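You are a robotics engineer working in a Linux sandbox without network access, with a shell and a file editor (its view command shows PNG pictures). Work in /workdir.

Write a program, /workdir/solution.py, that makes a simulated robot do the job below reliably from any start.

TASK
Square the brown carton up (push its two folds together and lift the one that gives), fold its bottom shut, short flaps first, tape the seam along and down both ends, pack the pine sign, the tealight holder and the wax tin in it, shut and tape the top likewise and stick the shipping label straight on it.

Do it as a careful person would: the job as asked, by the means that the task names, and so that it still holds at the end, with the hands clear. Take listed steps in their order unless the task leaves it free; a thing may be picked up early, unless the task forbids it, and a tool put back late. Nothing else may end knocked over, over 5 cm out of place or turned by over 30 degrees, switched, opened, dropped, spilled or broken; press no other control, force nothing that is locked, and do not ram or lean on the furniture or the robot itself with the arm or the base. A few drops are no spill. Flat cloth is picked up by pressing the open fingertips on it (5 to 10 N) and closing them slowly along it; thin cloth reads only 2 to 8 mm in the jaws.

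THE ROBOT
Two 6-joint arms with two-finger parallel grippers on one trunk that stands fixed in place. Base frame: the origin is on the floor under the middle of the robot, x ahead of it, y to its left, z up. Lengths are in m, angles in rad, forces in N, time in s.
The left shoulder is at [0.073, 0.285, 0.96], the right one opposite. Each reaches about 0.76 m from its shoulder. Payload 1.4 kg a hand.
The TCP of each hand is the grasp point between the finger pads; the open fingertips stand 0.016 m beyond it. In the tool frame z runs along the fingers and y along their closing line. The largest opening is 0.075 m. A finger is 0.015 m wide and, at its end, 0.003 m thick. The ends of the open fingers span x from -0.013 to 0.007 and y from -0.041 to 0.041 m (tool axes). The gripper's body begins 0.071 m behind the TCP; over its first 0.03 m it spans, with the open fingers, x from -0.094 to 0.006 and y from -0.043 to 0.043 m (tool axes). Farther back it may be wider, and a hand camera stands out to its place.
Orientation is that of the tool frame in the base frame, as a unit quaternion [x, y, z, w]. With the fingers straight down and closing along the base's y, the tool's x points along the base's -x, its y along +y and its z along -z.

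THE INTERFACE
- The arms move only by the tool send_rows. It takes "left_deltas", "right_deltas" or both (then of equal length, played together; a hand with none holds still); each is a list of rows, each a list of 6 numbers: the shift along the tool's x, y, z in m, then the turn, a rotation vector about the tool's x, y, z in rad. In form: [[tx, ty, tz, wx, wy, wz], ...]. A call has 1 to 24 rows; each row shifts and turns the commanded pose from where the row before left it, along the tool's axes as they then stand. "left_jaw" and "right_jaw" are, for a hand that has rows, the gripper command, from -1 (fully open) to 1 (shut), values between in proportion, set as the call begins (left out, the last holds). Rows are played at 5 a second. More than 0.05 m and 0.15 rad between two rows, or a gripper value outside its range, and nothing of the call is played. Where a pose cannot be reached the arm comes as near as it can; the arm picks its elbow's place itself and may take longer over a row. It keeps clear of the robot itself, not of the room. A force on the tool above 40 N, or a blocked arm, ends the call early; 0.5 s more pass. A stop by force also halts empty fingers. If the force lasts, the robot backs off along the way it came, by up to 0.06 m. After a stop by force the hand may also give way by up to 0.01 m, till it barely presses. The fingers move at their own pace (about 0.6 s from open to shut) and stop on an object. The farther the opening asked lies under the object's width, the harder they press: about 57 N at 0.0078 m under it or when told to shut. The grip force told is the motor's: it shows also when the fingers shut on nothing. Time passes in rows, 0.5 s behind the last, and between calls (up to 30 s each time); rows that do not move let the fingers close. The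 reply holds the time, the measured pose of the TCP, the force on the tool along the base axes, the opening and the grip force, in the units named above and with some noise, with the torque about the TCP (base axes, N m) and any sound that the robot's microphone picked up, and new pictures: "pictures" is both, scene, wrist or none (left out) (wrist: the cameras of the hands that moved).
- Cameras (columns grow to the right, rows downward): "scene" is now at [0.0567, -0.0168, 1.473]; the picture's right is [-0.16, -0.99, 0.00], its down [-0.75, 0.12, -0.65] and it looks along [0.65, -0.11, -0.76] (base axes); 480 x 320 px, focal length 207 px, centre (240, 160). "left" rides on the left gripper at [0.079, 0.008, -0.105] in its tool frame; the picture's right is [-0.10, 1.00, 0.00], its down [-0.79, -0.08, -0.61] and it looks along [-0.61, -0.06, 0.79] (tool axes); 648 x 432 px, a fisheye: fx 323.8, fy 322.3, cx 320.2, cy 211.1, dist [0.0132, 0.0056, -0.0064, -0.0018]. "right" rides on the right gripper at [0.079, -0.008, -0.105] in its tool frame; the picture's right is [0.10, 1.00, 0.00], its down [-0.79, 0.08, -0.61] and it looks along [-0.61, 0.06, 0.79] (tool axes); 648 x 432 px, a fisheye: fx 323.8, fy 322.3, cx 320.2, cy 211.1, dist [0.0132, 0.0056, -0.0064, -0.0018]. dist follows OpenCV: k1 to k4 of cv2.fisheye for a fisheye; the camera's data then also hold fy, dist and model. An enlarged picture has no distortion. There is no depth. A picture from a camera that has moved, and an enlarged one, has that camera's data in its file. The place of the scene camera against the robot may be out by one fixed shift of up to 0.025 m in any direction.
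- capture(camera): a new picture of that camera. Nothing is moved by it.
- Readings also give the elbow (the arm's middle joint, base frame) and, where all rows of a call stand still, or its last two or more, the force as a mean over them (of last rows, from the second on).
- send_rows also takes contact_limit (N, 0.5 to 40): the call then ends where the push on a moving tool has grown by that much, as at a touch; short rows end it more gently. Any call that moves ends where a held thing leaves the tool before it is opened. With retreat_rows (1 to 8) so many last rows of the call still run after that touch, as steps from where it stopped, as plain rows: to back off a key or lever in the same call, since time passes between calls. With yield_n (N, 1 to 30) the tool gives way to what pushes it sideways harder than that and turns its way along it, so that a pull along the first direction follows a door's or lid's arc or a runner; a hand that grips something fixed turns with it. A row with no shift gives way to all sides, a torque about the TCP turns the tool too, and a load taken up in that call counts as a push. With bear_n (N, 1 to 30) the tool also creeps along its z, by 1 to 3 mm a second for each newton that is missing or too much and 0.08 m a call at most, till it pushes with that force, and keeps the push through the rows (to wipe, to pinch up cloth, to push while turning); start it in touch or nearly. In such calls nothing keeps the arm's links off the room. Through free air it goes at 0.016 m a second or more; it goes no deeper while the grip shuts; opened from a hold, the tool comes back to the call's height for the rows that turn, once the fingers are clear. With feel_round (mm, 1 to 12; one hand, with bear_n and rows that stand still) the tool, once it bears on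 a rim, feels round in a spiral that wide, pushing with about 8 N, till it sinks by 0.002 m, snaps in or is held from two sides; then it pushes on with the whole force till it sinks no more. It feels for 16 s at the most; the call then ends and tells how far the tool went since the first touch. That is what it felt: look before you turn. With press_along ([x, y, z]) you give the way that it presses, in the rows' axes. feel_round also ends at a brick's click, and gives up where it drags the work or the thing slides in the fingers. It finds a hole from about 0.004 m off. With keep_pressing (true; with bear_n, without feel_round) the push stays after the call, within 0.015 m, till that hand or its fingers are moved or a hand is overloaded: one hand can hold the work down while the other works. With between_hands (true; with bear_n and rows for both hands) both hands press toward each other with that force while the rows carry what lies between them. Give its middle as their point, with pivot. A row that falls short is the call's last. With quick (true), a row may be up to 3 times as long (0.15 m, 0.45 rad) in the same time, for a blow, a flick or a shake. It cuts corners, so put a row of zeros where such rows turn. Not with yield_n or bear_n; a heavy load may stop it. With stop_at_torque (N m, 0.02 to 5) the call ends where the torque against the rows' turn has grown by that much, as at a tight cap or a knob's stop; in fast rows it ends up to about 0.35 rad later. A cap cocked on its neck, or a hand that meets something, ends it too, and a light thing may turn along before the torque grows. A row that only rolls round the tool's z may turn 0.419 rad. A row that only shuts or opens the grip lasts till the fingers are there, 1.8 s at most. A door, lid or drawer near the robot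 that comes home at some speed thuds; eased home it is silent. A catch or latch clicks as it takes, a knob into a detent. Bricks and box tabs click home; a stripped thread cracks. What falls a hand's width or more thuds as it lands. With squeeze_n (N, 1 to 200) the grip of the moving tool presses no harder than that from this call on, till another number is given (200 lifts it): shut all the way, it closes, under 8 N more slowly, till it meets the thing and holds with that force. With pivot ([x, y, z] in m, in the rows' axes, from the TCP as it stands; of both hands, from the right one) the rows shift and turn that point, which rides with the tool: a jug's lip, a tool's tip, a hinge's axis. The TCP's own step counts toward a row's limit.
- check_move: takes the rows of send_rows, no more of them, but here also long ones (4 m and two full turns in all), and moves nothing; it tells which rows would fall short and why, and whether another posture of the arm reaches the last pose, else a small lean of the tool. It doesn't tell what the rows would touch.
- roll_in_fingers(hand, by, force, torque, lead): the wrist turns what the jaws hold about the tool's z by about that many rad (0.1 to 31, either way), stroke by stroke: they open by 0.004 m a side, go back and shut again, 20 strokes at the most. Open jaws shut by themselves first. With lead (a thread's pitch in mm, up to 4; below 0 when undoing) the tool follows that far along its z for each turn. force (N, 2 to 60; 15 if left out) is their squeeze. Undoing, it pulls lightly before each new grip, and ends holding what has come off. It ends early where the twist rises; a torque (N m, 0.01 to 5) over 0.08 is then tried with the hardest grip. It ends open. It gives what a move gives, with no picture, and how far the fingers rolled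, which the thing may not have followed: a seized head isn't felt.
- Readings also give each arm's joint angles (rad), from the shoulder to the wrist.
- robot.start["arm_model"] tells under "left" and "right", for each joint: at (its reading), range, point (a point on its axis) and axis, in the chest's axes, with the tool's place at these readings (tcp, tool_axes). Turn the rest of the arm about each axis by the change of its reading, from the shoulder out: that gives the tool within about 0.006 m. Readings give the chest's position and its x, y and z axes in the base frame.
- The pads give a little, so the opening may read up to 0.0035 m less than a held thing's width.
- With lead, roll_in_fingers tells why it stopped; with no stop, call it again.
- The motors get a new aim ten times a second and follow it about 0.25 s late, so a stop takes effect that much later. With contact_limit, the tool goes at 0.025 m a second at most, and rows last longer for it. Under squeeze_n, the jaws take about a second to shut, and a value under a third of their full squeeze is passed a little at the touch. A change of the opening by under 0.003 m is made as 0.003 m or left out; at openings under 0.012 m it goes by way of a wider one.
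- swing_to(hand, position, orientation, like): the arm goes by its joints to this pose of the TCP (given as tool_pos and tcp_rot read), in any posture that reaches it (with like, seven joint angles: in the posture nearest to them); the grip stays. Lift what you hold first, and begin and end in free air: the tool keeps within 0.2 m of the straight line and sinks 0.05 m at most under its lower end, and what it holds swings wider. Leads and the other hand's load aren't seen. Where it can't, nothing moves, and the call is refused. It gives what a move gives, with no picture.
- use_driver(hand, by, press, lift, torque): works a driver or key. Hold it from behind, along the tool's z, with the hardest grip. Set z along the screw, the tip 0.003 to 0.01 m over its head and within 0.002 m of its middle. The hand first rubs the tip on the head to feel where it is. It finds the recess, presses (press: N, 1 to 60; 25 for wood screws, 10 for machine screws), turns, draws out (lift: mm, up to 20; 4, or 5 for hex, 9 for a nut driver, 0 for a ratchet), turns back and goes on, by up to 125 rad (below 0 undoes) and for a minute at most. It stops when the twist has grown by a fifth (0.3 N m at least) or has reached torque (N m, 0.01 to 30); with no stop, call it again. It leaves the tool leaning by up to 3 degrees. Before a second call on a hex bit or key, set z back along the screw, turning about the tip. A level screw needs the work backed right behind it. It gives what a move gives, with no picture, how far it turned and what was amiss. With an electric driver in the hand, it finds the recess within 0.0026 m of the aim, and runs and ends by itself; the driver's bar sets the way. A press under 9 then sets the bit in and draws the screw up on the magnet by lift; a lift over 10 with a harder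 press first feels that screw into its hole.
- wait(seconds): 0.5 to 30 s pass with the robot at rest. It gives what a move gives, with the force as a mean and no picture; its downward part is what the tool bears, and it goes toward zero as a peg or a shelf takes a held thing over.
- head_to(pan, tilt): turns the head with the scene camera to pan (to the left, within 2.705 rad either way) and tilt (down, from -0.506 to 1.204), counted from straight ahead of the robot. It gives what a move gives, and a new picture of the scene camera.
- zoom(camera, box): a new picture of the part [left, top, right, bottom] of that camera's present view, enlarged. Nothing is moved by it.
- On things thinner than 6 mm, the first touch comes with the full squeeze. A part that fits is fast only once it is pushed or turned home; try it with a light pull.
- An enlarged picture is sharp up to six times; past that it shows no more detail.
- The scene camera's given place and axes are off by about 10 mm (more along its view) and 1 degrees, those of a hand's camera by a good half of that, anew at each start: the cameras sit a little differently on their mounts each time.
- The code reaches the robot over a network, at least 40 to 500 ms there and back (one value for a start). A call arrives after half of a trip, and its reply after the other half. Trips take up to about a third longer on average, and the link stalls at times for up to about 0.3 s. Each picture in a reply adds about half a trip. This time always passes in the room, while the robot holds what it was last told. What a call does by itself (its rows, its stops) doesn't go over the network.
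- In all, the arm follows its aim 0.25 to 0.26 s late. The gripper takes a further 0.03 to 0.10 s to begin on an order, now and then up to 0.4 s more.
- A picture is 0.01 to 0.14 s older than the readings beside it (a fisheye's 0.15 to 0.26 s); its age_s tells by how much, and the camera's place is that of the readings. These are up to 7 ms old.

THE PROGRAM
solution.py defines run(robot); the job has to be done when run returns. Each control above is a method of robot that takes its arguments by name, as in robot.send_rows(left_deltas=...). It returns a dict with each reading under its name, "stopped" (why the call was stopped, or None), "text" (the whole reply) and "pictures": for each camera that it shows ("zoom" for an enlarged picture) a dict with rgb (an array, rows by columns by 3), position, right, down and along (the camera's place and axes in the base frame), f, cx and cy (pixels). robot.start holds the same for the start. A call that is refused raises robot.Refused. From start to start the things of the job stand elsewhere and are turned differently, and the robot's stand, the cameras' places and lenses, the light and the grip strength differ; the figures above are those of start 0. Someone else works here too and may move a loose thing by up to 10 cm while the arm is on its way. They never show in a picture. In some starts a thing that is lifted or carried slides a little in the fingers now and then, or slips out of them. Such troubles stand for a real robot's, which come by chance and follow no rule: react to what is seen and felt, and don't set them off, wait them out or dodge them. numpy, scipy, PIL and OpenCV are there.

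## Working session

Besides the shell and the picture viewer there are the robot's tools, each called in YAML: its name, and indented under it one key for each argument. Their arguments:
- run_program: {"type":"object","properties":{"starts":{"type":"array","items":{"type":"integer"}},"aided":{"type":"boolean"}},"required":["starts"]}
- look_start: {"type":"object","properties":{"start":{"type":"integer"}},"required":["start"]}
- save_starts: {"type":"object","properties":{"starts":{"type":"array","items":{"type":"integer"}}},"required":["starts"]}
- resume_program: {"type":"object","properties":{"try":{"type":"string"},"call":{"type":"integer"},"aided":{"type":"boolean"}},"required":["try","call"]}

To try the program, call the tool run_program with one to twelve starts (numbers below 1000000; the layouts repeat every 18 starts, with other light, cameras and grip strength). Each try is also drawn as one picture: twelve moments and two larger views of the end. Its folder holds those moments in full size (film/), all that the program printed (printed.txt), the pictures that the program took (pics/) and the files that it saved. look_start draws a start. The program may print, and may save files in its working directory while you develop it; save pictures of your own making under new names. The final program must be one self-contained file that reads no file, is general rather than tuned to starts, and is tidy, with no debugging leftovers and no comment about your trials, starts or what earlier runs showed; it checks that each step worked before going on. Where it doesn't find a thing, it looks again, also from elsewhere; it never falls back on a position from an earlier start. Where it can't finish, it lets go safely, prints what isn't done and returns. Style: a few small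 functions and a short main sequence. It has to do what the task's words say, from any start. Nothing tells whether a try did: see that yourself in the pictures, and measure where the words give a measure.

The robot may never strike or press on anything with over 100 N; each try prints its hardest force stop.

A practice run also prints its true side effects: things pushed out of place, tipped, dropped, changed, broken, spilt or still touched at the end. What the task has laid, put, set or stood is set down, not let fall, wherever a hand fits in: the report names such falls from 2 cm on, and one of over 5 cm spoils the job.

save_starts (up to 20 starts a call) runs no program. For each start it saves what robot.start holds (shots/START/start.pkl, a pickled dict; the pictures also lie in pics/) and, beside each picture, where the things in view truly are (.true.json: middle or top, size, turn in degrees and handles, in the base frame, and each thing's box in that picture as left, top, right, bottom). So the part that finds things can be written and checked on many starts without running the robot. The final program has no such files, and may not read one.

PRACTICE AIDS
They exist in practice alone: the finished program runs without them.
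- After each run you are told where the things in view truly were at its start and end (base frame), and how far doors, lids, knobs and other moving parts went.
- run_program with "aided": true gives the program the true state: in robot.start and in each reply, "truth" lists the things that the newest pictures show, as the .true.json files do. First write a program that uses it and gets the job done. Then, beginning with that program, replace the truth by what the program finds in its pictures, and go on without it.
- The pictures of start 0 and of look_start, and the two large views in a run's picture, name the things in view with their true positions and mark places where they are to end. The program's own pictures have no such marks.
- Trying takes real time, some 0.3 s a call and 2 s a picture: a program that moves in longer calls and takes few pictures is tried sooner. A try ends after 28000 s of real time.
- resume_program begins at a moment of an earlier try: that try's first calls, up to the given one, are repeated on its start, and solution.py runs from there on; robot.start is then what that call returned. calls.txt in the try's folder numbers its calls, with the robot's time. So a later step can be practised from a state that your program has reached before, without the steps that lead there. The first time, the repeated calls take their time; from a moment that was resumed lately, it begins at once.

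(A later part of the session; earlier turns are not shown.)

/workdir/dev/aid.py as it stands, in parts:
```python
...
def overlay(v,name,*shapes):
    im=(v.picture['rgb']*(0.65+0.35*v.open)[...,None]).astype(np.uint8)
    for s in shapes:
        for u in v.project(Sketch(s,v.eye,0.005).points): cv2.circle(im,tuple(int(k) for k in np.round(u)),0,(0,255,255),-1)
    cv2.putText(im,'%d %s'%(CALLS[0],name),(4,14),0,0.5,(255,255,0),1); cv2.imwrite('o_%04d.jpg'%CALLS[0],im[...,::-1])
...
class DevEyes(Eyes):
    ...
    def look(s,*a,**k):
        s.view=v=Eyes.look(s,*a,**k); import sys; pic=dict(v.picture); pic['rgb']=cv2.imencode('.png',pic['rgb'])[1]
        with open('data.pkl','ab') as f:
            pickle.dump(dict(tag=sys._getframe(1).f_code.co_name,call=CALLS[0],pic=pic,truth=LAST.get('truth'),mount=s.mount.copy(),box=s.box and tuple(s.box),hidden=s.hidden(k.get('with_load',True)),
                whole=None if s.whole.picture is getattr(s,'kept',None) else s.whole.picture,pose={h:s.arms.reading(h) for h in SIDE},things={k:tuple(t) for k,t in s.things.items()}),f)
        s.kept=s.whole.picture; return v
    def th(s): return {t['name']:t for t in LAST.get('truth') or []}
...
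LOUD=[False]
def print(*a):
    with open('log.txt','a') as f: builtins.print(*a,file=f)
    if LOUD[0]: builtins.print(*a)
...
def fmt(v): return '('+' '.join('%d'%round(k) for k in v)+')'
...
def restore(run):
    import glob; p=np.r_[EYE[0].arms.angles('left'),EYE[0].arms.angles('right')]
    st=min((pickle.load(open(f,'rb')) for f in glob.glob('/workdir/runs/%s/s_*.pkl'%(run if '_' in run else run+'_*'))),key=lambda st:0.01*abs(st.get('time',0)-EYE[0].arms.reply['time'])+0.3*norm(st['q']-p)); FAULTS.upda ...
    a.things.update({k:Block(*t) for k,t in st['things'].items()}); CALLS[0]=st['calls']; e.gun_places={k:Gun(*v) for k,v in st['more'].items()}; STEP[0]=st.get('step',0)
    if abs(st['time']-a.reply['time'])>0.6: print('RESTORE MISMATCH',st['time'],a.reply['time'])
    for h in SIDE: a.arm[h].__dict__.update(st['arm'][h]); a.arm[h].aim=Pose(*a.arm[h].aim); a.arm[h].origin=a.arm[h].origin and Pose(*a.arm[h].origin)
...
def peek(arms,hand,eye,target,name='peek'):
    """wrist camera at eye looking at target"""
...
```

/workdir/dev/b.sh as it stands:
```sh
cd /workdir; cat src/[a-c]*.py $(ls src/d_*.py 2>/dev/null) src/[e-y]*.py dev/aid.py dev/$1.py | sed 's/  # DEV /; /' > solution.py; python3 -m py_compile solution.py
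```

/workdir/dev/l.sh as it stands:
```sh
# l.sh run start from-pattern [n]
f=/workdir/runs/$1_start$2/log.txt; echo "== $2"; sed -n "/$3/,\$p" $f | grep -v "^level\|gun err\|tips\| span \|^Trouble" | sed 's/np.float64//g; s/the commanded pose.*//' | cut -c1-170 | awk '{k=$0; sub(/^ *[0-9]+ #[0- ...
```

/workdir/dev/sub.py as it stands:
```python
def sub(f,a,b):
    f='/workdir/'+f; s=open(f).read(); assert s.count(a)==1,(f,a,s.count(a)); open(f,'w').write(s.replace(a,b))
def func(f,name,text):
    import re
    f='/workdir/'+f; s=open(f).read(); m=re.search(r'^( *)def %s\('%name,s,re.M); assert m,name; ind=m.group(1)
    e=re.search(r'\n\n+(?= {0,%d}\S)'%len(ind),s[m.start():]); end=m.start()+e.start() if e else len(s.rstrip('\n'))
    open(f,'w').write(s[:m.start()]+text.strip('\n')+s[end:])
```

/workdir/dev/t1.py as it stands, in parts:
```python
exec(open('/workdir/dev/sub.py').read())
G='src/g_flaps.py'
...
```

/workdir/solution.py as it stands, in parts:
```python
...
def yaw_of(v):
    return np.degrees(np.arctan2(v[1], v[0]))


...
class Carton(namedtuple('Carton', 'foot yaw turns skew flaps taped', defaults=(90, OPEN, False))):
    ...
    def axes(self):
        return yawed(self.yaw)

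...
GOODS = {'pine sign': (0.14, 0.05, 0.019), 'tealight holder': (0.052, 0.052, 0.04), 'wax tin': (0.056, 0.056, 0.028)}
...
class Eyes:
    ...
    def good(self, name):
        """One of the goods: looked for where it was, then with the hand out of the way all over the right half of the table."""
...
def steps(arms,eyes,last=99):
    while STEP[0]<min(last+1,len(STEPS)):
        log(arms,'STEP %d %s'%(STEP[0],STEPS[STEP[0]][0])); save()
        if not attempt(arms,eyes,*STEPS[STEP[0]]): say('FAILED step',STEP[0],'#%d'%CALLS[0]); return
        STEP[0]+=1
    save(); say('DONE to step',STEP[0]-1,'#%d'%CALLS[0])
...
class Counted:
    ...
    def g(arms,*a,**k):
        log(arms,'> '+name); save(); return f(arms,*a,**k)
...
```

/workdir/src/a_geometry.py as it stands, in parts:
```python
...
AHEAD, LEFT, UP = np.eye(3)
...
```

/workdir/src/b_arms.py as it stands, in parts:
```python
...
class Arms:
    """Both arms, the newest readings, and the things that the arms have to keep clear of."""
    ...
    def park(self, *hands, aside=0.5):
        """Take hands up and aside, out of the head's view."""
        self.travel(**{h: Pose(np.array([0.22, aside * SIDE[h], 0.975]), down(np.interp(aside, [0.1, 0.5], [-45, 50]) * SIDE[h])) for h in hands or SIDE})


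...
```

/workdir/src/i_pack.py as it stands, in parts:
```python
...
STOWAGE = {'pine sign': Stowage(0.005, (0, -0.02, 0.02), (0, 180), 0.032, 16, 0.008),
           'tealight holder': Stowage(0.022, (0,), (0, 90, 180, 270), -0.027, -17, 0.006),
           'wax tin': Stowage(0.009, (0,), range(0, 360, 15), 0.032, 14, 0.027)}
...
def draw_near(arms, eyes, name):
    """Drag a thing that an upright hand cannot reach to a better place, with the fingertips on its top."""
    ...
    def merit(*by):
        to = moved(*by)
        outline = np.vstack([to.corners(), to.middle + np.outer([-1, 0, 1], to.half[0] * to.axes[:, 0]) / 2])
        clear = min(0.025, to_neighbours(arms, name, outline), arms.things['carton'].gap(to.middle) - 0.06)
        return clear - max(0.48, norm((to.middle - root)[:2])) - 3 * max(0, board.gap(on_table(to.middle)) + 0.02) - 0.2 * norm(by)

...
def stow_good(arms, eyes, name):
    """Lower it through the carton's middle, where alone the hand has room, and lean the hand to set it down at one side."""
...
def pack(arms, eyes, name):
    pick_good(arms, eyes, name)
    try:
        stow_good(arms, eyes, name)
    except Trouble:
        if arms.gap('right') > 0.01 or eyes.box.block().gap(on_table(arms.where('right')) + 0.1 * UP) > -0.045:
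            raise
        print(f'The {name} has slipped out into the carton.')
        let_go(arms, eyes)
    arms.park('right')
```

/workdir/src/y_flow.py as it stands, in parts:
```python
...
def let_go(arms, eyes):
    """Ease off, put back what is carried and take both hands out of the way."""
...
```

```bash
cd /workdir && cat > dev/m3.py <<'E'
TRIES=3; TRACE={'stow_good'}; SHOW='zoom'; FORCES=True; SPLIT=0; LOCAL=True; LOUD=[1]
_g=Arms.grip
def grip(s,**k):
    if k.get('right',0)>0.05:
        b=EYE[0].box
        peek(s,'left',b.foot+[0.0,0.2,0.3],b.foot+0.14*UP); peek(s,'left',b.foot+[-0.1,0.17,0.27],b.foot+0.16*UP); s.park('left')
    _g(s,**k)
Arms.grip=grip
def main(arms,eyes):
    restore('170')
    stow_good(arms,eyes,'tealight holder'); arms.park('right'); overlay(eyes.look(eyes.box.middle,0.12),'in')
    print(eyes.th().get('tealight holder'))
E
sh dev/b.sh m3
```

```text
(no output)
```

resume_program:
  try: "170_start13"
  call: 430
  aided: true

```text
start 13: the program ran to its end; ended at 828 s after 16 calls; force stops 0; side effects: order sign is still touched; order holder is still touched; order carton front top is still touched; picture: runs/171_start13/film.png
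truly, at the start (base frame, m): pine sign middle [0.571, -0.465, 0.764], turned -73.0 degrees; brown carton inside top [0.408, 0.0, 0.818], turned -80.0 degrees; tealight holder middle [0.469, -0.545, 0.775], turned -79.0 degrees; wax tin middle [0.443, -0.451, 0.769], turned -75.0 degrees; shipping label middle [0.629, 0.382, 0.83], turned -92.0 degrees; brown carton left bottom flap middle [0.363, 0.023, 0.748], turned to 0.0 degrees (shut 90.0, open 0.0); brown carton front bottom flap middle [0.365, -0.008, 0.742], turned to 0.0 degrees (shut 90.0, open 0.0); brown carton left wall middle [0.447, 0.037, 0.748], turned to 2.0 degrees (shut 90.0, open 0.0); brown carton back bottom flap middle [0.391, -0.155, 0.751], turned to 0.0 degrees (shut 90.0, open 0.0); brown carton back wall middle [0.478, -0.14, 0.751], turned to 178.0 degrees (shut 90.0, open 0.0); brown carton left top flap middle [0.531, 0.052, 0.748], turned to 0.0 degrees (shut 90.0, open 0.0); brown carton front top flap middle [0.54, 0.023, 0.742], turned to 0.0 degrees (shut 90.0, open 0.0); brown carton back top flap middle [0.566, -0.125, 0.751], turned to 0.0 degrees (shut 90.0, open 0.0); red tape gun middle [0.553, 0.245, 0.784], turned -2.0 degrees
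truly, at the end (base frame, m): brown carton middle [0.477, -0.082, 0.792], turned -90.0 degrees; pine sign middle [0.443, -0.105, 0.758], turned -93.0 degrees; brown carton inside top [0.398, -0.082, 0.751], turned -90.0 degrees; tealight holder middle [0.394, -0.071, 0.776], turned 88.0 degrees; shipping label middle [0.629, 0.382, 0.83], turned -92.0 degrees; brown carton back bottom flap middle [0.359, -0.08, 0.747], turned to 90.1 degrees (shut 90.0, open 0.0); brown carton front bottom flap middle [0.436, -0.082, 0.744], turned to 90.3 degrees (shut 90.0, open 0.0); brown carton back wall middle [0.323, -0.081, 0.8], turned to 89.3 degrees (shut 90.0, open 0.0); brown carton left bottom flap middle [0.397, -0.013, 0.749], turned to 89.9 degrees (shut 90.0, open 0.0); brown carton right bottom flap middle [0.399, -0.15, 0.749], turned to 90.0 degrees (shut 90.0, open 0.0); brown carton left wall middle [0.399, 0.026, 0.796], turned to 90.7 degrees (shut 90.0, open 0.0); brown carton right wall middle [0.4, -0.188, 0.796], turned to 90.7 degrees (shut 90.0, open 0.0); brown carton back top flap middle [0.328, -0.081, 0.888], turned to 1.0 degrees (shut 90.0, open 0.0); brown carton front top flap middle [0.482, -0.082, 0.881], turned to -1.9 degrees (shut 90.0, open 0.0); brown carton left top flap middle [0.403, 0.043, 0.877], turned to -26.1 degrees (shut 90.0, open 0.0); brown carton right top flap middle [0.404, -0.205, 0.877], turned to -26.5 degrees (shut 90.0, open 0.0)
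truly, parts that move: brown carton left bottom flap turns from 90 (shut) to 0 (open) degrees: 0 at the start, 0 to 90.5 on the way, 89.9 at the end; brown carton front bottom flap turns from 90 (shut) to 0 (open) degrees: 0 at the start, 0 to 90.3 on the way, 90.3 at the end; brown carton left wall turns from 90 (shut) to 0 (open) degrees: 2 at the start, 2 to 90.7 on the way, 90.7 at the end; brown carton back bottom flap turns from 90 (shut) to 0 (open) degrees: 0 at the start, 0 to 90.3 on the way, 90.1 at the end; brown carton back wall turns from 90 (shut) to 0 (open) degrees: 178 at the start, 89.3 to 178 on the way, 89.3 at the end; brown carton left top flap turns from 90 (shut) to 0 (open) degrees: 0 at the start, -26.1 to 0 on the way, -26.1 at the end; brown carton front top flap turns from 90 (shut) to 0 (open) degrees: 0 at the start, -1.9 to 0 on the way, -1.9 at the end; brown carton back top flap turns from 90 (shut) to 0 (open) degrees: 0 at the start, 0 to 1 on the way, 1 at the end
 797 #430 > stow_good
 797 #431 BOX 3 (0.395 -0.079) y-0 a90[  6  -5 -24 -24] ?
 808 #436  .stow_ R(-1 -1 -1)F(1 0 2) T 3 (0.397 -0.081) y0 a91[  1  -1 -26 -26] in (95 3 1)(-100 1 0)
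 811 #438  .stow_ R(-4 -1 -5)F(-10 -6 1) T 3 (0.397 -0.081) y0 a91[  1  -1 -26 -26] in (0 3 25)(-96 1 28)
     #439 the right forearm leant on something, up to 9 N
 813 #440  .stow_ R(-18 -10 -10)F(0 1 6) T 3 (0.400 -0.081) y0 a91[  1  -1 -26 -26] in (-14 12 13)(-98 6 19)
 813 #440 set (-18 -10 -10)
     #441 the right forearm leant on something, up to 8 N
     #442 the right forearm leant on something, up to 8 N | left hand  row 5 (row 5: the arm would meet the other arm; short by 0.014 m and 0.052 rad)
     #445 the right forearm leant on something, up to 9 N | left hand  row 15 (row 15: the arm would meet the other arm; short by 0.046 m and 0.087 rad)
#445 TROUBLE the arm was stopped: out of reach
```

```bash
cd /workdir && python3 - <<'E'
exec(open('/workdir/dev/sub.py').read())
sub('src/i_pack.py','-0.027, -17, 0.006','-0.026, -13.5, 0.006')
E
cat > dev/m3.py <<'E'
TRIES=3; TRACE={'draw_near'}; SHOW='zoom'; FORCES=False; SPLIT=0; LOCAL=False; LOUD=[1]
def main(arms,eyes):
    restore('168')
    for n in ('pine sign','wax tin','tealight holder'):
        if n!='pine sign':
            import sys
            globals()['AS']=1
        a=eyes.good(n); draw_near(arms,eyes,n); g=arms.things[n]; arms.park('right'); b=eyes.good(n)
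        print(n,a.middle,round(yaw_of(a.axes[:,0])),'goal',g.middle,'got',b.middle,round(yaw_of(b.axes[:,0])),eyes.th().get(n,{}).get('centre'))
    steps(arms,eyes,11)
    overlay(eyes.look(eyes.box.middle,0.12),'in'); print([(n,eyes.th().get(n,{}).get('centre'),eyes.th().get(n,{}).get('tilt')) for n in GOODS])
E
sed -i 's/max(0.48, norm((to.middle - root)\[:2\]))/max(0.48, norm((to.middle - root)[:2]))/' src/i_pack.py; sh dev/b.sh m3; sed -i 's/clear - max(0.48, /clear - max(0.30, /' solution.py
```

```text
(no output)
```

resume_program:
  try: "168_start13"
  call: 396
  aided: true

```text
start 13: the program ran to its end; ended at 911 s after 99 calls; force stops 0; side effects: none; picture: runs/172_start13/film.png
truly, at the start (base frame, m): pine sign middle [0.571, -0.465, 0.764], turned -73.0 degrees; brown carton inside top [0.408, 0.0, 0.818], turned -80.0 degrees; tealight holder middle [0.469, -0.545, 0.775], turned -79.0 degrees; wax tin middle [0.443, -0.451, 0.769], turned -75.0 degrees; shipping label middle [0.629, 0.382, 0.83], turned -92.0 degrees; brown carton left bottom flap middle [0.363, 0.023, 0.748], turned to 0.0 degrees (shut 90.0, open 0.0); brown carton front bottom flap middle [0.365, -0.008, 0.742], turned to 0.0 degrees (shut 90.0, open 0.0); brown carton left wall middle [0.447, 0.037, 0.748], turned to 2.0 degrees (shut 90.0, open 0.0); brown carton back bottom flap middle [0.391, -0.155, 0.751], turned to 0.0 degrees (shut 90.0, open 0.0); brown carton back wall middle [0.478, -0.14, 0.751], turned to 178.0 degrees (shut 90.0, open 0.0); brown carton left top flap middle [0.531, 0.052, 0.748], turned to 0.0 degrees (shut 90.0, open 0.0); brown carton front top flap middle [0.54, 0.023, 0.742], turned to 0.0 degrees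 (shut 90.0, open 0.0); brown carton back top flap middle [0.566, -0.125, 0.751], turned to 0.0 degrees (shut 90.0, open 0.0); red tape gun middle [0.553, 0.245, 0.784], turned -2.0 degrees
truly, at the end (base frame, m): brown carton middle [0.477, -0.082, 0.792], turned -90.0 degrees; pine sign middle [0.442, -0.083, 0.757], turned 91.0 degrees; brown carton inside top [0.4, -0.082, 0.748], turned -90.0 degrees; tealight holder middle [0.386, -0.073, 0.766], turned 0.0 degrees; wax tin middle [0.441, -0.085, 0.789], turned 105.0 degrees; shipping label middle [0.629, 0.382, 0.83], turned -92.0 degrees; red tape gun middle [0.471, 0.417, 0.784], turned -80.0 degrees; brown carton right top flap middle [0.4, -0.205, 0.873], turned to -26.5 degrees (shut 90.0, open 0.0); red work board middle [0.504, -0.484, 0.747], turned -75.0 degrees; brown carton right wall middle [0.4, -0.188, 0.792], turned to 90.7 degrees (shut 90.0, open 0.0); brown carton back top flap middle [0.324, -0.081, 0.881], turned to 0.9 degrees (shut 90.0, open 0.0); black work board middle [0.562, 0.312, 0.747], turned -92.0 degrees
truly, parts that move: brown carton left bottom flap turns from 90 (shut) to 0 (open) degrees: 0 at the start, 0 to 90.5 on the way, 89.9 at the end; brown carton front bottom flap turns from 90 (shut) to 0 (open) degrees: 0 at the start, 0 to 90.3 on the way, 90.2 at the end; brown carton left wall turns from 90 (shut) to 0 (open) degrees: 2 at the start, 2 to 90.7 on the way, 90.7 at the end; brown carton back bottom flap turns from 90 (shut) to 0 (open) degrees: 0 at the start, 0 to 90.3 on the way, 90.2 at the end; brown carton back wall turns from 90 (shut) to 0 (open) degrees: 178 at the start, 89.3 to 178 on the way, 89.3 at the end; brown carton left top flap turns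 from 90 (shut) to 0 (open) degrees: 0 at the start, -26.2 to 0 on the way, -26.2 at the end; brown carton front top flap turns from 90 (shut) to 0 (open) degrees: 0 at the start, -2.6 to 0 on the way, -1.4 at the end; brown carton back top flap turns from 90 (shut) to 0 (open) degrees: 0 at the start, 0 to 1 on the way, 0.9 at the end
RESTORE MISMATCH 742.1 745.8
 746 #397 > draw_near
 754 #402  .draw_ R(-1 -2 -11) T 3 (0.397 -0.081) y0 a91[  6  -1 -24 -26]
 758 #404  .draw_ R(-29 21 -12) T 3 (0.397 -0.081) y0 a91[  1  -1 -24 -26]
 760 #406  .draw_ R(3 8 11) T 3 (0.397 -0.081) y0 a91[  1  -1 -24 -26]
pine sign [ 0.603 -0.456  0.764] -73 goal [ 0.523 -0.376  0.764] got [ 0.533 -0.394  0.764] -70 [0.534, -0.395, 0.764]
 763 #409 > draw_near
 769 #414  .draw_ R(5 0 -11) T 3 (0.397 -0.081) y0 a91[  1  -1 -24 -26]
 772 #416  .draw_ R(-33 16 -14) T 3 (0.397 -0.081) y0 a91[  1  -1 -24 -26]
 774 #418  .draw_ R(1 1 3) T 3 (0.397 -0.081) y0 a91[  1  -1 -24 -26]
wax tin [ 0.442 -0.452  0.769] -75 goal [ 0.362 -0.42   0.769] got [ 0.378 -0.427  0.769] -75 [0.378, -0.425, 0.769]
 777 #421 > draw_near
 785 #428  .draw_ R(7 -1 4) T 3 (0.397 -0.081) y0 a91[  1  -1 -24 -26]
 788 #430  .draw_ R(-3 1 1) T 3 (0.397 -0.081) y0 a91[  1  -1 -24 -26]
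 790 #432  .draw_ R(0 -1 3) T 3 (0.397 -0.081) y0 a91[  1  -1 -24 -26]
tealight holder [ 0.466 -0.546  0.775] -79 goal [ 0.386 -0.417  0.775] got [ 0.391 -0.421  0.775] -90 [0.392, -0.421, 0.775]
 793 #434 STEP 9 packing the pine sign
 793 #434 > pick_good
 805 #444 > stow_good
 805 #445 BOX 3 (0.395 -0.079) y-0 a90[  6  -5 -24 -24]
 821 #451 set (1 0 -6)
 834 #455 STEP 10 packing the tealight holder
 834 #455 > pick_good
 844 #464 > stow_good
     #470 the right forearm leant on something, up to 5 N
 856 #470 set (-14 -9 -9)
     #471 the right forearm leant on something, up to 5 N
     #472 the right forearm leant on something, up to 6 N
 870 #474 STEP 11 packing the wax tin
 870 #474 > pick_good
 880 #482 > stow_good
 894 #489 set (-10 -1 -20)
DONE to step 11 #493
[('pine sign', [0.442, -0.083, 0.757], 0), ('tealight holder', [0.386, -0.073, 0.766], 4), ('wax tin', [0.441, -0.085, 0.789], 21)]
```

```bash
cd /workdir && python3 - <<'E'
exec(open('/workdir/dev/sub.py').read())
sub('src/i_pack.py','-0.026, -13.5, 0.006','-0.028, -14, 0.013')
sub('src/i_pack.py','''        let_go(arms, eyes)
    arms.park('right')''','''        let_go(arms, eyes)
    arms.park('right')  # DEV overlay(eyes.look(eyes.box.middle, 0.12), 'in'); print([(n[:4], fmt(1000 * (t['centre'] - eyes.box.foot)), t['tilt']) for n, t in eyes.th().items() if n in GOODS])''')
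E
cat dev/m1.py; sh dev/b.sh m1; sh dev/l.sh 168 2 "STEP 9" 40
```

```text
TRACE=set(); SHOW='zoom'; TRIES=2
def main(arms,eyes):
    steps(arms,eyes)
== 2
 720 #380 STEP 9 packing the pine sign
 720 #380 > pick_good
 729 #388 > stow_good
 729 #389 BOX 3 (0.386 -0.077) y0 a90[  6  -3 -25 -25]
 745 #395 set (0 0 -6)
 758 #399 STEP 10 packing the tealight holder
 758 #399 > pick_good
 773 #407 > stow_good
     #413 the right forearm leant on something, up to 4 N
 785 #413 set (-12 -7 -12)
     #414 the right forearm leant on something, up to 5 N
     #415 the right forearm leant on something, up to 6 N
 799 #417 STEP 11 packing the wax tin
 799 #417 > pick_good
 809 #423 > stow_good
#425 T pack>stow_good>approach>travel>play: the arm was stopped: stopped in row 6 (right hand): the held thing left the tool; 
 811 #426 > let_go
     #427 REACH left [0.218 0.506 1.034] [ 0.9  0.1  1.4  1.6 -0.   0.1] [-0.06]
     #428 REACH right [ 0.522 -0.443  0.878] [-0.2  1.1  0.4  1.6 -0.  -1.2] [-0.06]
 821 #435 BOX 3 (0.386 -0.077) y0 a90[  6  -6 -24 -22] ?
 821 #436 > pick_good
 835 #442 > stow_good
 850 #449 set (-11 -1 -18)
 864 #453 STEP 12 folding the short top flaps
 864 #454 BOX 3 (0.389 -0.077) y-0 a90[  4  -3 -27 -23] ?
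 889 #467 BOX 3 (0.391 -0.070) y-1 a90[ 3 -4  2 95] TRUE 3 (0.392 -0.076) y-0 a92[ 1 -1 93 96]
 889 #468 BOX 3 (0.392 -0.070) y-1 a90[ 3 -4  2 95] TRUE 3 (0.392 -0.076) y-0 a92[ 1 -1 93 96]
 895 #470 BOX 3 (0.392 -0.071) y-1 a90[ 3 -4  2 95] TRUE 3 (0.392 -0.076) y-0 a92[ 1 -1 93 96]
 911 #479 BOX 3 (0.392 -0.068) y-1 a90[  3  -3  84 101] TRUE 3 (0.392 -0.073) y-0 a92[  1  -1  98 100]
 914 #482 BOX 3 (0.391 -0.067) y-1 a90[  3  -3  84 101] TRUE 3 (0.392 -0.073) y-0 a92[  1  -1  98 100]
 930 #491 BOX 3 (0.393 -0.064) y-2 a90[  3  -3  83 101] TRUE 3 (0.393 -0.069) y-0 a92[  1  -1 101 102]
 934 #494 BOX 3 (0.393 -0.064) y-1 a90[  3  -3  83 101] TRUE 3 (0.393 -0.069) y-0 a92[  1  -1 101 102]
#502 T fold_short_flaps: the short flaps do not stay down
 950 #503 > let_go
 980 #520 BOX 3 (0.393 -0.060) y-2 a90[  3  -3  82 101] TRUE 3 (0.393 -0.066) y-1 a92[  1  -1 103 104]
 996 #529 BOX 3 (0.393 -0.056) y-3 a90[ 3 -3 96 98] TRUE 3 (0.393 -0.061) y-1 a92[  1  -1 104 104]
 996 #529 STEP 13 shutting and taping the top
 996 #530 BOX 3 (0.393 -0.056) y-3 a90[ 3 -3 84 96] TRUE 3 (0.393 -0.061) y-1 a92[  1  -1 104 104]
 996 #530 > shut_long_flaps
 996 #531 BOX 3 (0.393 -0.056) y-3 a90[ 3 -3 84 96] TRUE 3 (0.393 -0.061) y-1 a92[  1  -1 104 104]
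```

run_program:
  starts: [0,17,1,7,11,14]
  aided: true

```text
start 0: the program ran to its end; ended at 1151 s after 622 calls; force stops 0; side effects: none; picture: runs/173_start0/film.png
truly, at the start (base frame, m): pine sign middle [0.582, -0.487, 0.764], turned -94.0 degrees; brown carton inside top [0.386, -0.092, 0.818], turned -93.0 degrees; tealight holder middle [0.458, -0.525, 0.775], turned -100.0 degrees; wax tin middle [0.468, -0.427, 0.769], turned -96.0 degrees; shipping label middle [0.628, 0.351, 0.83], turned -87.0 degrees; brown carton left bottom flap middle [0.347, -0.06, 0.748], turned to 0.0 degrees (shut 90.0, open 0.0); brown carton front bottom flap middle [0.341, -0.09, 0.742], turned to 0.0 degrees (shut 90.0, open 0.0); brown carton left wall middle [0.432, -0.064, 0.748], turned to 2.0 degrees (shut 90.0, open 0.0); brown carton back bottom flap middle [0.334, -0.239, 0.751], turned to 0.0 degrees (shut 90.0, open 0.0); brown carton left top flap middle [0.516, -0.068, 0.748], turned to 0.0 degrees (shut 90.0, open 0.0); brown carton right bottom flap middle [0.337, -0.27, 0.744], turned to -0.0 degrees (shut 90.0, open 0.0); brown carton front top flap middle [0.519, -0.098, 0.742], turned to 0.0 degrees (shut 90.0, open 0.0); brown carton back wall middle [0.423, -0.244, 0.751], turned to 178.0 degrees (shut 90.0, open 0.0); red work board middle [0.513, -0.48, 0.747], turned -96.0 degrees; brown carton back top flap middle [0.512, -0.248, 0.751], turned to 0.0 degrees (shut 90.0, open 0.0); red tape gun middle [0.562, 0.208, 0.784], turned 3.0 degrees
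truly, at the end (base frame, m): brown carton middle [0.457, -0.033, 0.792], turned -118.0 degrees; shipping label middle [0.357, -0.004, 0.845], turned 150.0 degrees; red work board middle [0.513, -0.48, 0.747], turned -96.0 degrees
truly, parts that move: brown carton left bottom flap turns from 90 (shut) to 0 (open) degrees: 0 at the start, -43.9 to 172 on the way, 89.7 at the end; brown carton front bottom flap turns from 90 (shut) to 0 (open) degrees: 0 at the start, -1.5 to 90.8 on the way, 90 at the end; brown carton left wall turns from 90 (shut) to 0 (open) degrees: 2 at the start, 2 to 135 on the way, 90.4 at the end; brown carton back bottom flap turns from 90 (shut) to 0 (open) degrees: 0 at the start, -10.9 to 90.7 on the way, 90 at the end; brown carton left top flap turns from 90 (shut) to 0 (open) degrees: 0 at the start, -69.2 to 172 on the way, 93.8 at the end; brown carton right bottom flap turns from 90 (shut) to 0 (open) degrees: -0 at the start, -44.1 to 172 on the way, 89.7 at the end; brown carton front top flap turns from 90 (shut) to 0 (open) degrees: 0 at the start, -4 to 90.9 on the way, 90.6 at the end; brown carton back wall turns from 90 (shut) to 0 (open) degrees: 178 at the start, 45 to 178 on the way, 89.6 at the end
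DONE to step 16 #621

start 17: the program ran to its end; ended at 1310 s after 635 calls; force stops 0; side effects: order label feed tipped; order label feed is still touched; order label is still touched; picture: runs/173_start17/film.png
truly, at the start (base frame, m): pine sign middle [0.493, -0.445, 0.764], turned -91.0 degrees; brown carton inside top [0.297, 0.006, 0.818], turned -79.0 degrees; tealight holder middle [0.371, -0.49, 0.775], turned -97.0 degrees; wax tin middle [0.376, -0.392, 0.769], turned -93.0 degrees; shipping label middle [0.464, 0.365, 0.83], turned -91.0 degrees; brown carton left bottom flap middle [0.252, 0.028, 0.748], turned to 0.0 degrees (shut 90.0, open 0.0); brown carton front bottom flap middle [0.254, -0.002, 0.742], turned to 0.0 degrees (shut 90.0, open 0.0); brown carton left wall middle [0.335, 0.045, 0.748], turned to 2.0 degrees (shut 90.0, open 0.0); brown carton back bottom flap middle [0.283, -0.149, 0.751], turned to 0.0 degrees (shut 90.0, open 0.0); brown carton back wall middle [0.37, -0.132, 0.751], turned to 178.0 degrees (shut 90.0, open 0.0); brown carton left top flap middle [0.418, 0.061, 0.748], turned to 0.0 degrees (shut 90.0, open 0.0); brown carton front top flap middle [0.428, 0.032, 0.742], turned to 0.0 degrees (shut 90.0, open 0.0); brown carton back top flap middle [0.457, -0.115, 0.751], turned to 0.0 degrees (shut 90.0, open 0.0); red work board middle [0.424, -0.442, 0.747], turned -93.0 degrees; red tape gun middle [0.39, 0.226, 0.784], turned -1.0 degrees; carton leaflet middle [0.636, -0.088, 0.873], turned -88.0 degrees
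truly, at the end (base frame, m): brown carton middle [0.461, -0.192, 0.792], turned -76.0 degrees; shipping label middle [0.367, 0.04, 0.841], turned 180.0 degrees; label feeder middle [0.366, 0.064, 0.81], turned 176.0 degrees; red tape gun middle [0.318, -0.077, 0.769], turned 25.0 degrees; brown carton left wall middle [0.36, -0.107, 0.792], turned to 90.3 degrees (shut 90.0, open 0.0); brown carton left top flap middle [0.369, -0.144, 0.837], turned to 93.5 degrees (shut 90.0, open 0.0); black work board middle [0.398, 0.294, 0.747], turned -91.0 degrees; brown carton front top flap middle [0.424, -0.202, 0.843], turned to 90.5 degrees (shut 90.0, open 0.0); brown carton back top flap middle [0.349, -0.219, 0.843], turned to 90.5 degrees (shut 90.0, open 0.0); carton leaflet middle [0.641, -0.09, 0.873], turned -89.0 degrees; brown carton back wall middle [0.312, -0.229, 0.792], turned to 89.7 degrees (shut 90.0, open 0.0); red work board middle [0.424, -0.442, 0.747], turned -93.0 degrees; brown carton right top flap middle [0.403, -0.277, 0.835], turned to 96.0 degrees (shut 90.0, open 0.0); brown carton right wall middle [0.412, -0.314, 0.792], turned to 90.3 degrees (shut 90.0, open 0.0)
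truly, parts that move: brown carton left bottom flap turns from 90 (shut) to 0 (open) degrees: 0 at the start, -44.2 to 172 on the way, 89.7 at the end; brown carton front bottom flap turns from 90 (shut) to 0 (open) degrees: 0 at the start, 0 to 90.8 on the way, 90 at the end; brown carton left wall turns from 90 (shut) to 0 (open) degrees: 2 at the start, 2 to 135 on the way, 90.3 at the end; brown carton back bottom flap turns from 90 (shut) to 0 (open) degrees: 0 at the start, -8.9 to 90.7 on the way, 90 at the end; brown carton back wall turns from 90 (shut) to 0 (open) degrees: 178 at the start, 45 to 178 on the way, 89.7 at the end; brown carton left top flap turns from 90 (shut) to 0 (open) degrees: 0 at the start, -69.3 to 172 on the way, 93.5 at the end; brown carton front top flap turns from 90 (shut) to 0 (open) degrees: 0 at the start, -2.3 to 91.2 on the way, 90.5 at the end; brown carton back top flap turns from 90 (shut) to 0 (open) degrees: 0 at the start, -0.4 to 91.1 on the way, 90.5 at the end
#332 T turn_to>lay_down: the carton has slipped from between the hands
#606 T put_label>lay_label>held_label: the label is not seen in the hand
#633 T put_label>lay_label>approach>carton_place>carton>find_carton: the carton is not found
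FAILED step 15 #634

start 1: the program ran to its end; ended at 1188 s after 649 calls; force stops 0; side effects: none; picture: runs/173_start1/film.png
truly, at the start (base frame, m): pine sign middle [0.591, -0.479, 0.764], turned -143.0 degrees; brown carton inside top [0.385, 0.045, 0.818], turned -90.0 degrees; tealight holder middle [0.481, -0.409, 0.775], turned -149.0 degrees; wax tin middle [0.562, -0.354, 0.769], turned -145.0 degrees; shipping label middle [0.505, 0.407, 0.83], turned -90.0 degrees; brown carton left bottom flap middle [0.345, 0.075, 0.748], turned to 0.0 degrees (shut 90.0, open 0.0); brown carton front bottom flap middle [0.341, 0.045, 0.742], turned to 0.0 degrees (shut 90.0, open 0.0); brown carton left wall middle [0.43, 0.075, 0.748], turned to 2.0 degrees (shut 90.0, open 0.0); red tape gun middle [0.434, 0.267, 0.784], turned 0.0 degrees; brown carton left top flap middle [0.515, 0.075, 0.748], turned to 0.0 degrees (shut 90.0, open 0.0); brown carton back bottom flap middle [0.341, -0.105, 0.751], turned to 0.0 degrees (shut 90.0, open 0.0); brown carton front top flap middle [0.519, 0.045, 0.742], turned to 0.0 degrees (shut 90.0, open 0.0); brown carton back wall middle [0.43, -0.105, 0.751], turned to 178.0 degrees (shut 90.0, open 0.0); brown carton right bottom flap middle [0.345, -0.135, 0.744], turned to -0.0 degrees (shut 90.0, open 0.0); black work board middle [0.44, 0.335, 0.747], turned -90.0 degrees; brown carton right wall middle [0.43, -0.135, 0.744], turned to 2.0 degrees (shut 90.0, open 0.0)
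truly, at the end (base frame, m): brown carton middle [0.47, -0.006, 0.792], turned -119.0 degrees; shipping label middle [0.372, 0.025, 0.845], turned 150.0 degrees; black work board middle [0.44, 0.335, 0.747], turned -90.0 degrees; label feeder middle [0.532, 0.407, 0.792], turned -90.0 degrees; red tape gun middle [0.427, 0.266, 0.784], turned 0.0 degrees; red work board middle [0.551, -0.422, 0.747], turned -145.0 degrees
truly, parts that move: brown carton left bottom flap turns from 90 (shut) to 0 (open) degrees: 0 at the start, -44.4 to 172 on the way, 89.7 at the end; brown carton front bottom flap turns from 90 (shut) to 0 (open) degrees: 0 at the start, 0 to 90.7 on the way, 90 at the end; brown carton left wall turns from 90 (shut) to 0 (open) degrees: 2 at the start, 2 to 135 on the way, 89.8 at the end; brown carton left top flap turns from 90 (shut) to 0 (open) degrees: 0 at the start, -69.4 to 172 on the way, 94 at the end; brown carton back bottom flap turns from 90 (shut) to 0 (open) degrees: 0 at the start, -12.1 to 90.7 on the way, 90 at the end; brown carton front top flap turns from 90 (shut) to 0 (open) degrees: 0 at the start, -2.6 to 90.8 on the way, 90.6 at the end; brown carton back wall turns from 90 (shut) to 0 (open) degrees: 178 at the start, 45 to 178 on the way, 90.2 at the end; brown carton right bottom flap turns from 90 (shut) to 0 (open) degrees: -0 at the start, -43.5 to 171.2 on the way, 89.7 at the end
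#429 T pack>pick_good: the fingers have come down on the wax tin
DONE to step 16 #648

start 7: the program ran to its end; ended at 1358 s after 763 calls; force stops 0; side effects: none; picture: runs/173_start7/film.png
truly, at the start (base frame, m): pine sign middle [0.495, -0.566, 0.764], turned 175.0 degrees; brown carton inside top [0.409, -0.025, 0.818], turned -86.0 degrees; tealight holder middle [0.461, -0.44, 0.775], turned 169.0 degrees; wax tin middle [0.558, -0.453, 0.769], turned 173.0 degrees; shipping label middle [0.563, 0.333, 0.83], turned -93.0 degrees; brown carton left bottom flap middle [0.367, 0.003, 0.748], turned to 0.0 degrees (shut 90.0, open 0.0); brown carton front bottom flap middle [0.365, -0.028, 0.742], turned to 0.0 degrees (shut 90.0, open 0.0); brown carton left wall middle [0.452, 0.008, 0.748], turned to 2.0 degrees (shut 90.0, open 0.0); red tape gun middle [0.484, 0.197, 0.784], turned -3.0 degrees; brown carton back bottom flap middle [0.375, -0.177, 0.751], turned to 0.0 degrees (shut 90.0, open 0.0); brown carton left top flap middle [0.537, 0.014, 0.748], turned to 0.0 degrees (shut 90.0, open 0.0); brown carton front top flap middle [0.543, -0.016, 0.742], turned to 0.0 degrees (shut 90.0, open 0.0); brown carton right bottom flap middle [0.381, -0.207, 0.744], turned to -0.0 degrees (shut 90.0, open 0.0); brown carton back wall middle [0.464, -0.171, 0.751], turned to 178.0 degrees (shut 90.0, open 0.0); black work board middle [0.494, 0.264, 0.747], turned -93.0 degrees; red work board middle [0.504, -0.496, 0.747], turned 173.0 degrees
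truly, at the end (base frame, m): brown carton middle [0.489, -0.032, 0.792], turned -102.0 degrees; shipping label middle [0.385, -0.028, 0.845], turned 168.0 degrees; red work board middle [0.504, -0.496, 0.747], turned 173.0 degrees; black work board middle [0.494, 0.264, 0.747], turned -93.0 degrees
truly, parts that move: brown carton left bottom flap turns from 90 (shut) to 0 (open) degrees: 0 at the start, -44.2 to 172 on the way, 89.7 at the end; brown carton front bottom flap turns from 90 (shut) to 0 (open) degrees: 0 at the start, 0 to 90.4 on the way, 90 at the end; brown carton left wall turns from 90 (shut) to 0 (open) degrees: 2 at the start, 2 to 135 on the way, 87.4 at the end; brown carton back bottom flap turns from 90 (shut) to 0 (open) degrees: 0 at the start, -6.3 to 90.4 on the way, 90 at the end; brown carton left top flap turns from 90 (shut) to 0 (open) degrees: 0 at the start, -68.7 to 171.6 on the way, 91.3 at the end; brown carton front top flap turns from 90 (shut) to 0 (open) degrees: 0 at the start, -8.3 to 90.4 on the way, 90.3 at the end; brown carton right bottom flap turns from 90 (shut) to 0 (open) degrees: -0 at the start, -43.6 to 172 on the way, 89.7 at the end; brown carton back wall turns from 90 (shut) to 0 (open) degrees: 178 at the start, 45 to 178 on the way, 92.6 at the end
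#112 T move_gun>put_gun>set_down>travel>play>play: the arm was stopped: stopped in row 5 (left hand): the held thing left the tool; the commanded pose is now the
#355 T turn_to>lay_down: the carton has slipped from between the hands
#458 T pack>pick_good>approach: it does not stay in its place
DONE to step 16 #762

start 11: the program ran to its end; ended at 1129 s after 601 calls; force stops 0; side effects: none; picture: runs/173_start11/film.png
truly, at the start (base frame, m): pine sign middle [0.487, -0.344, 0.764], turned -94.0 degrees; brown carton inside top [0.356, 0.029, 0.818], turned -97.0 degrees; tealight holder middle [0.362, -0.38, 0.775], turned -100.0 degrees; wax tin middle [0.373, -0.283, 0.769], turned -96.0 degrees; shipping label middle [0.54, 0.426, 0.83], turned -86.0 degrees; brown carton left bottom flap middle [0.319, 0.064, 0.748], turned to 0.0 degrees (shut 90.0, open 0.0); brown carton front bottom flap middle [0.312, 0.035, 0.742], turned to 0.0 degrees (shut 90.0, open 0.0); brown carton left wall middle [0.404, 0.054, 0.748], turned to 2.0 degrees (shut 90.0, open 0.0); brown carton left top flap middle [0.488, 0.044, 0.748], turned to 0.0 degrees (shut 90.0, open 0.0); brown carton front top flap middle [0.488, 0.013, 0.742], turned to 0.0 degrees (shut 90.0, open 0.0); red work board middle [0.418, -0.336, 0.747], turned -96.0 degrees; red tape gun middle [0.479, 0.281, 0.784], turned 4.0 degrees; brown carton back bottom flap middle [0.294, -0.114, 0.751], turned to 0.0 degrees (shut 90.0, open 0.0); brown carton back wall middle [0.382, -0.125, 0.751], turned to 178.0 degrees (shut 90.0, open 0.0); brown carton right bottom flap middle [0.294, -0.145, 0.744], turned to -0.0 degrees (shut 90.0, open 0.0); black work board middle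 [0.481, 0.349, 0.747], turned -86.0 degrees
truly, at the end (base frame, m): brown carton middle [0.465, -0.006, 0.792], turned -119.0 degrees; shipping label middle [0.551, 0.422, 0.83], turned -97.0 degrees; label feeder middle [0.567, 0.428, 0.792], turned -86.0 degrees; black work board middle [0.481, 0.349, 0.747], turned -86.0 degrees; red tape gun middle [0.475, 0.282, 0.784], turned 5.0 degrees; brown carton left wall middle [0.45, 0.123, 0.792], turned to 88.9 degrees (shut 90.0, open 0.0); brown carton left top flap middle [0.431, 0.09, 0.836], turned to 94.2 degrees (shut 90.0, open 0.0); red work board middle [0.418, -0.336, 0.747], turned -96.0 degrees; brown carton back wall middle [0.33, 0.067, 0.792], turned to 91.1 degrees (shut 90.0, open 0.0); brown carton back top flap middle [0.363, 0.048, 0.843], turned to 90.3 degrees (shut 90.0, open 0.0); brown carton front top flap middle [0.431, 0.013, 0.843], turned to 90.5 degrees (shut 90.0, open 0.0)
truly, parts that move: brown carton left bottom flap turns from 90 (shut) to 0 (open) degrees: 0 at the start, -44 to 172 on the way, 89.7 at the end; brown carton front bottom flap turns from 90 (shut) to 0 (open) degrees: 0 at the start, -0.7 to 90.6 on the way, 90 at the end; brown carton left wall turns from 90 (shut) to 0 (open) degrees: 2 at the start, 2 to 135 on the way, 88.9 at the end; brown carton left top flap turns from 90 (shut) to 0 (open) degrees: 0 at the start, -69.4 to 171.5 on the way, 94.2 at the end; brown carton front top flap turns from 90 (shut) to 0 (open) degrees: 0 at the start, -2.5 to 90.7 on the way, 90.5 at the end; brown carton back bottom flap turns from 90 (shut) to 0 (open) degrees: 0 at the start, -11.1 to 90.6 on the way, 90 at the end; brown carton back wall turns from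 90 (shut) to 0 (open) degrees: 178 at the start, 45 to 178 on the way, 91.1 at the end; brown carton right bottom flap turns from 90 (shut) to 0 (open) degrees: -0 at the start, -43.9 to 172 on the way, 89.7 at the end
#583 T put_label>lay_label>held_label: the label is not seen in the hand
#599 T put_label>peel_label>approach>label: the label is not found
FAILED step 15 #600

start 14: the program ran to its end; ended at 1282 s after 645 calls; force stops 0; side effects: none; picture: runs/173_start14/film.png
truly, at the start (base frame, m): pine sign middle [0.267, -0.421, 0.764], turned 57.0 degrees; brown carton inside top [0.285, -0.005, 0.818], turned -90.0 degrees; tealight holder middle [0.394, -0.45, 0.775], turned 51.0 degrees; wax tin middle [0.337, -0.53, 0.769], turned 55.0 degrees; shipping label middle [0.405, 0.357, 0.83], turned -90.0 degrees; brown carton left bottom flap middle [0.245, 0.025, 0.748], turned to 0.0 degrees (shut 90.0, open 0.0); brown carton left wall middle [0.33, 0.025, 0.748], turned to 2.0 degrees (shut 90.0, open 0.0); brown carton front bottom flap middle [0.241, -0.005, 0.742], turned to 0.0 degrees (shut 90.0, open 0.0); brown carton left top flap middle [0.415, 0.025, 0.748], turned to 0.0 degrees (shut 90.0, open 0.0); brown carton front top flap middle [0.419, -0.005, 0.742], turned to 0.0 degrees (shut 90.0, open 0.0); brown carton right bottom flap middle [0.245, -0.185, 0.744], turned to -0.0 degrees (shut 90.0, open 0.0); brown carton back bottom flap middle [0.241, -0.155, 0.751], turned to 0.0 degrees (shut 90.0, open 0.0); red tape gun middle [0.333, 0.217, 0.784], turned 0.0 degrees; brown carton back wall middle [0.33, -0.155, 0.751], turned to 178.0 degrees (shut 90.0, open 0.0); red work board middle [0.324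, -0.462, 0.747], turned 55.0 degrees; brown carton back top flap middle [0.419, -0.155, 0.751], turned to 0.0 degrees (shut 90.0, open 0.0)
truly, at the end (base frame, m): brown carton middle [0.417, -0.056, 0.792], turned -119.0 degrees; shipping label middle [0.326, -0.01, 0.845], turned 151.0 degrees; red work board middle [0.324, -0.462, 0.747], turned 55.0 degrees; label feeder middle [0.432, 0.357, 0.792], turned -90.0 degrees; black work board middle [0.341, 0.285, 0.747], turned -90.0 degrees; red tape gun middle [0.338, 0.217, 0.784], turned 0.0 degrees; brown carton right wall middle [0.299, -0.108, 0.792], turned to 92.1 degrees (shut 90.0, open 0.0)
truly, parts that move: brown carton left bottom flap turns from 90 (shut) to 0 (open) degrees: 0 at the start, -43.8 to 172 on the way, 89.7 at the end; brown carton left wall turns from 90 (shut) to 0 (open) degrees: 2 at the start, 2 to 135 on the way, 92.1 at the end; brown carton front bottom flap turns from 90 (shut) to 0 (open) degrees: 0 at the start, -2 to 90.6 on the way, 90 at the end; brown carton left top flap turns from 90 (shut) to 0 (open) degrees: 0 at the start, -69.5 to 171.5 on the way, 92.3 at the end; brown carton front top flap turns from 90 (shut) to 0 (open) degrees: 0 at the start, -2.1 to 90.5 on the way, 90.5 at the end; brown carton right bottom flap turns from 90 (shut) to 0 (open) degrees: -0 at the start, -43.9 to 172 on the way, 89.7 at the end; brown carton back bottom flap turns from 90 (shut) to 0 (open) degrees: 0 at the start, -8.9 to 90.4 on the way, 90 at the end; brown carton back wall turns from 90 (shut) to 0 (open) degrees: 178 at the start, 45 to 178 on the way, 87.9 at the end
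#342 T turn_to>lay_down: the carton has slipped from between the hands
DONE to step 16 #644
```

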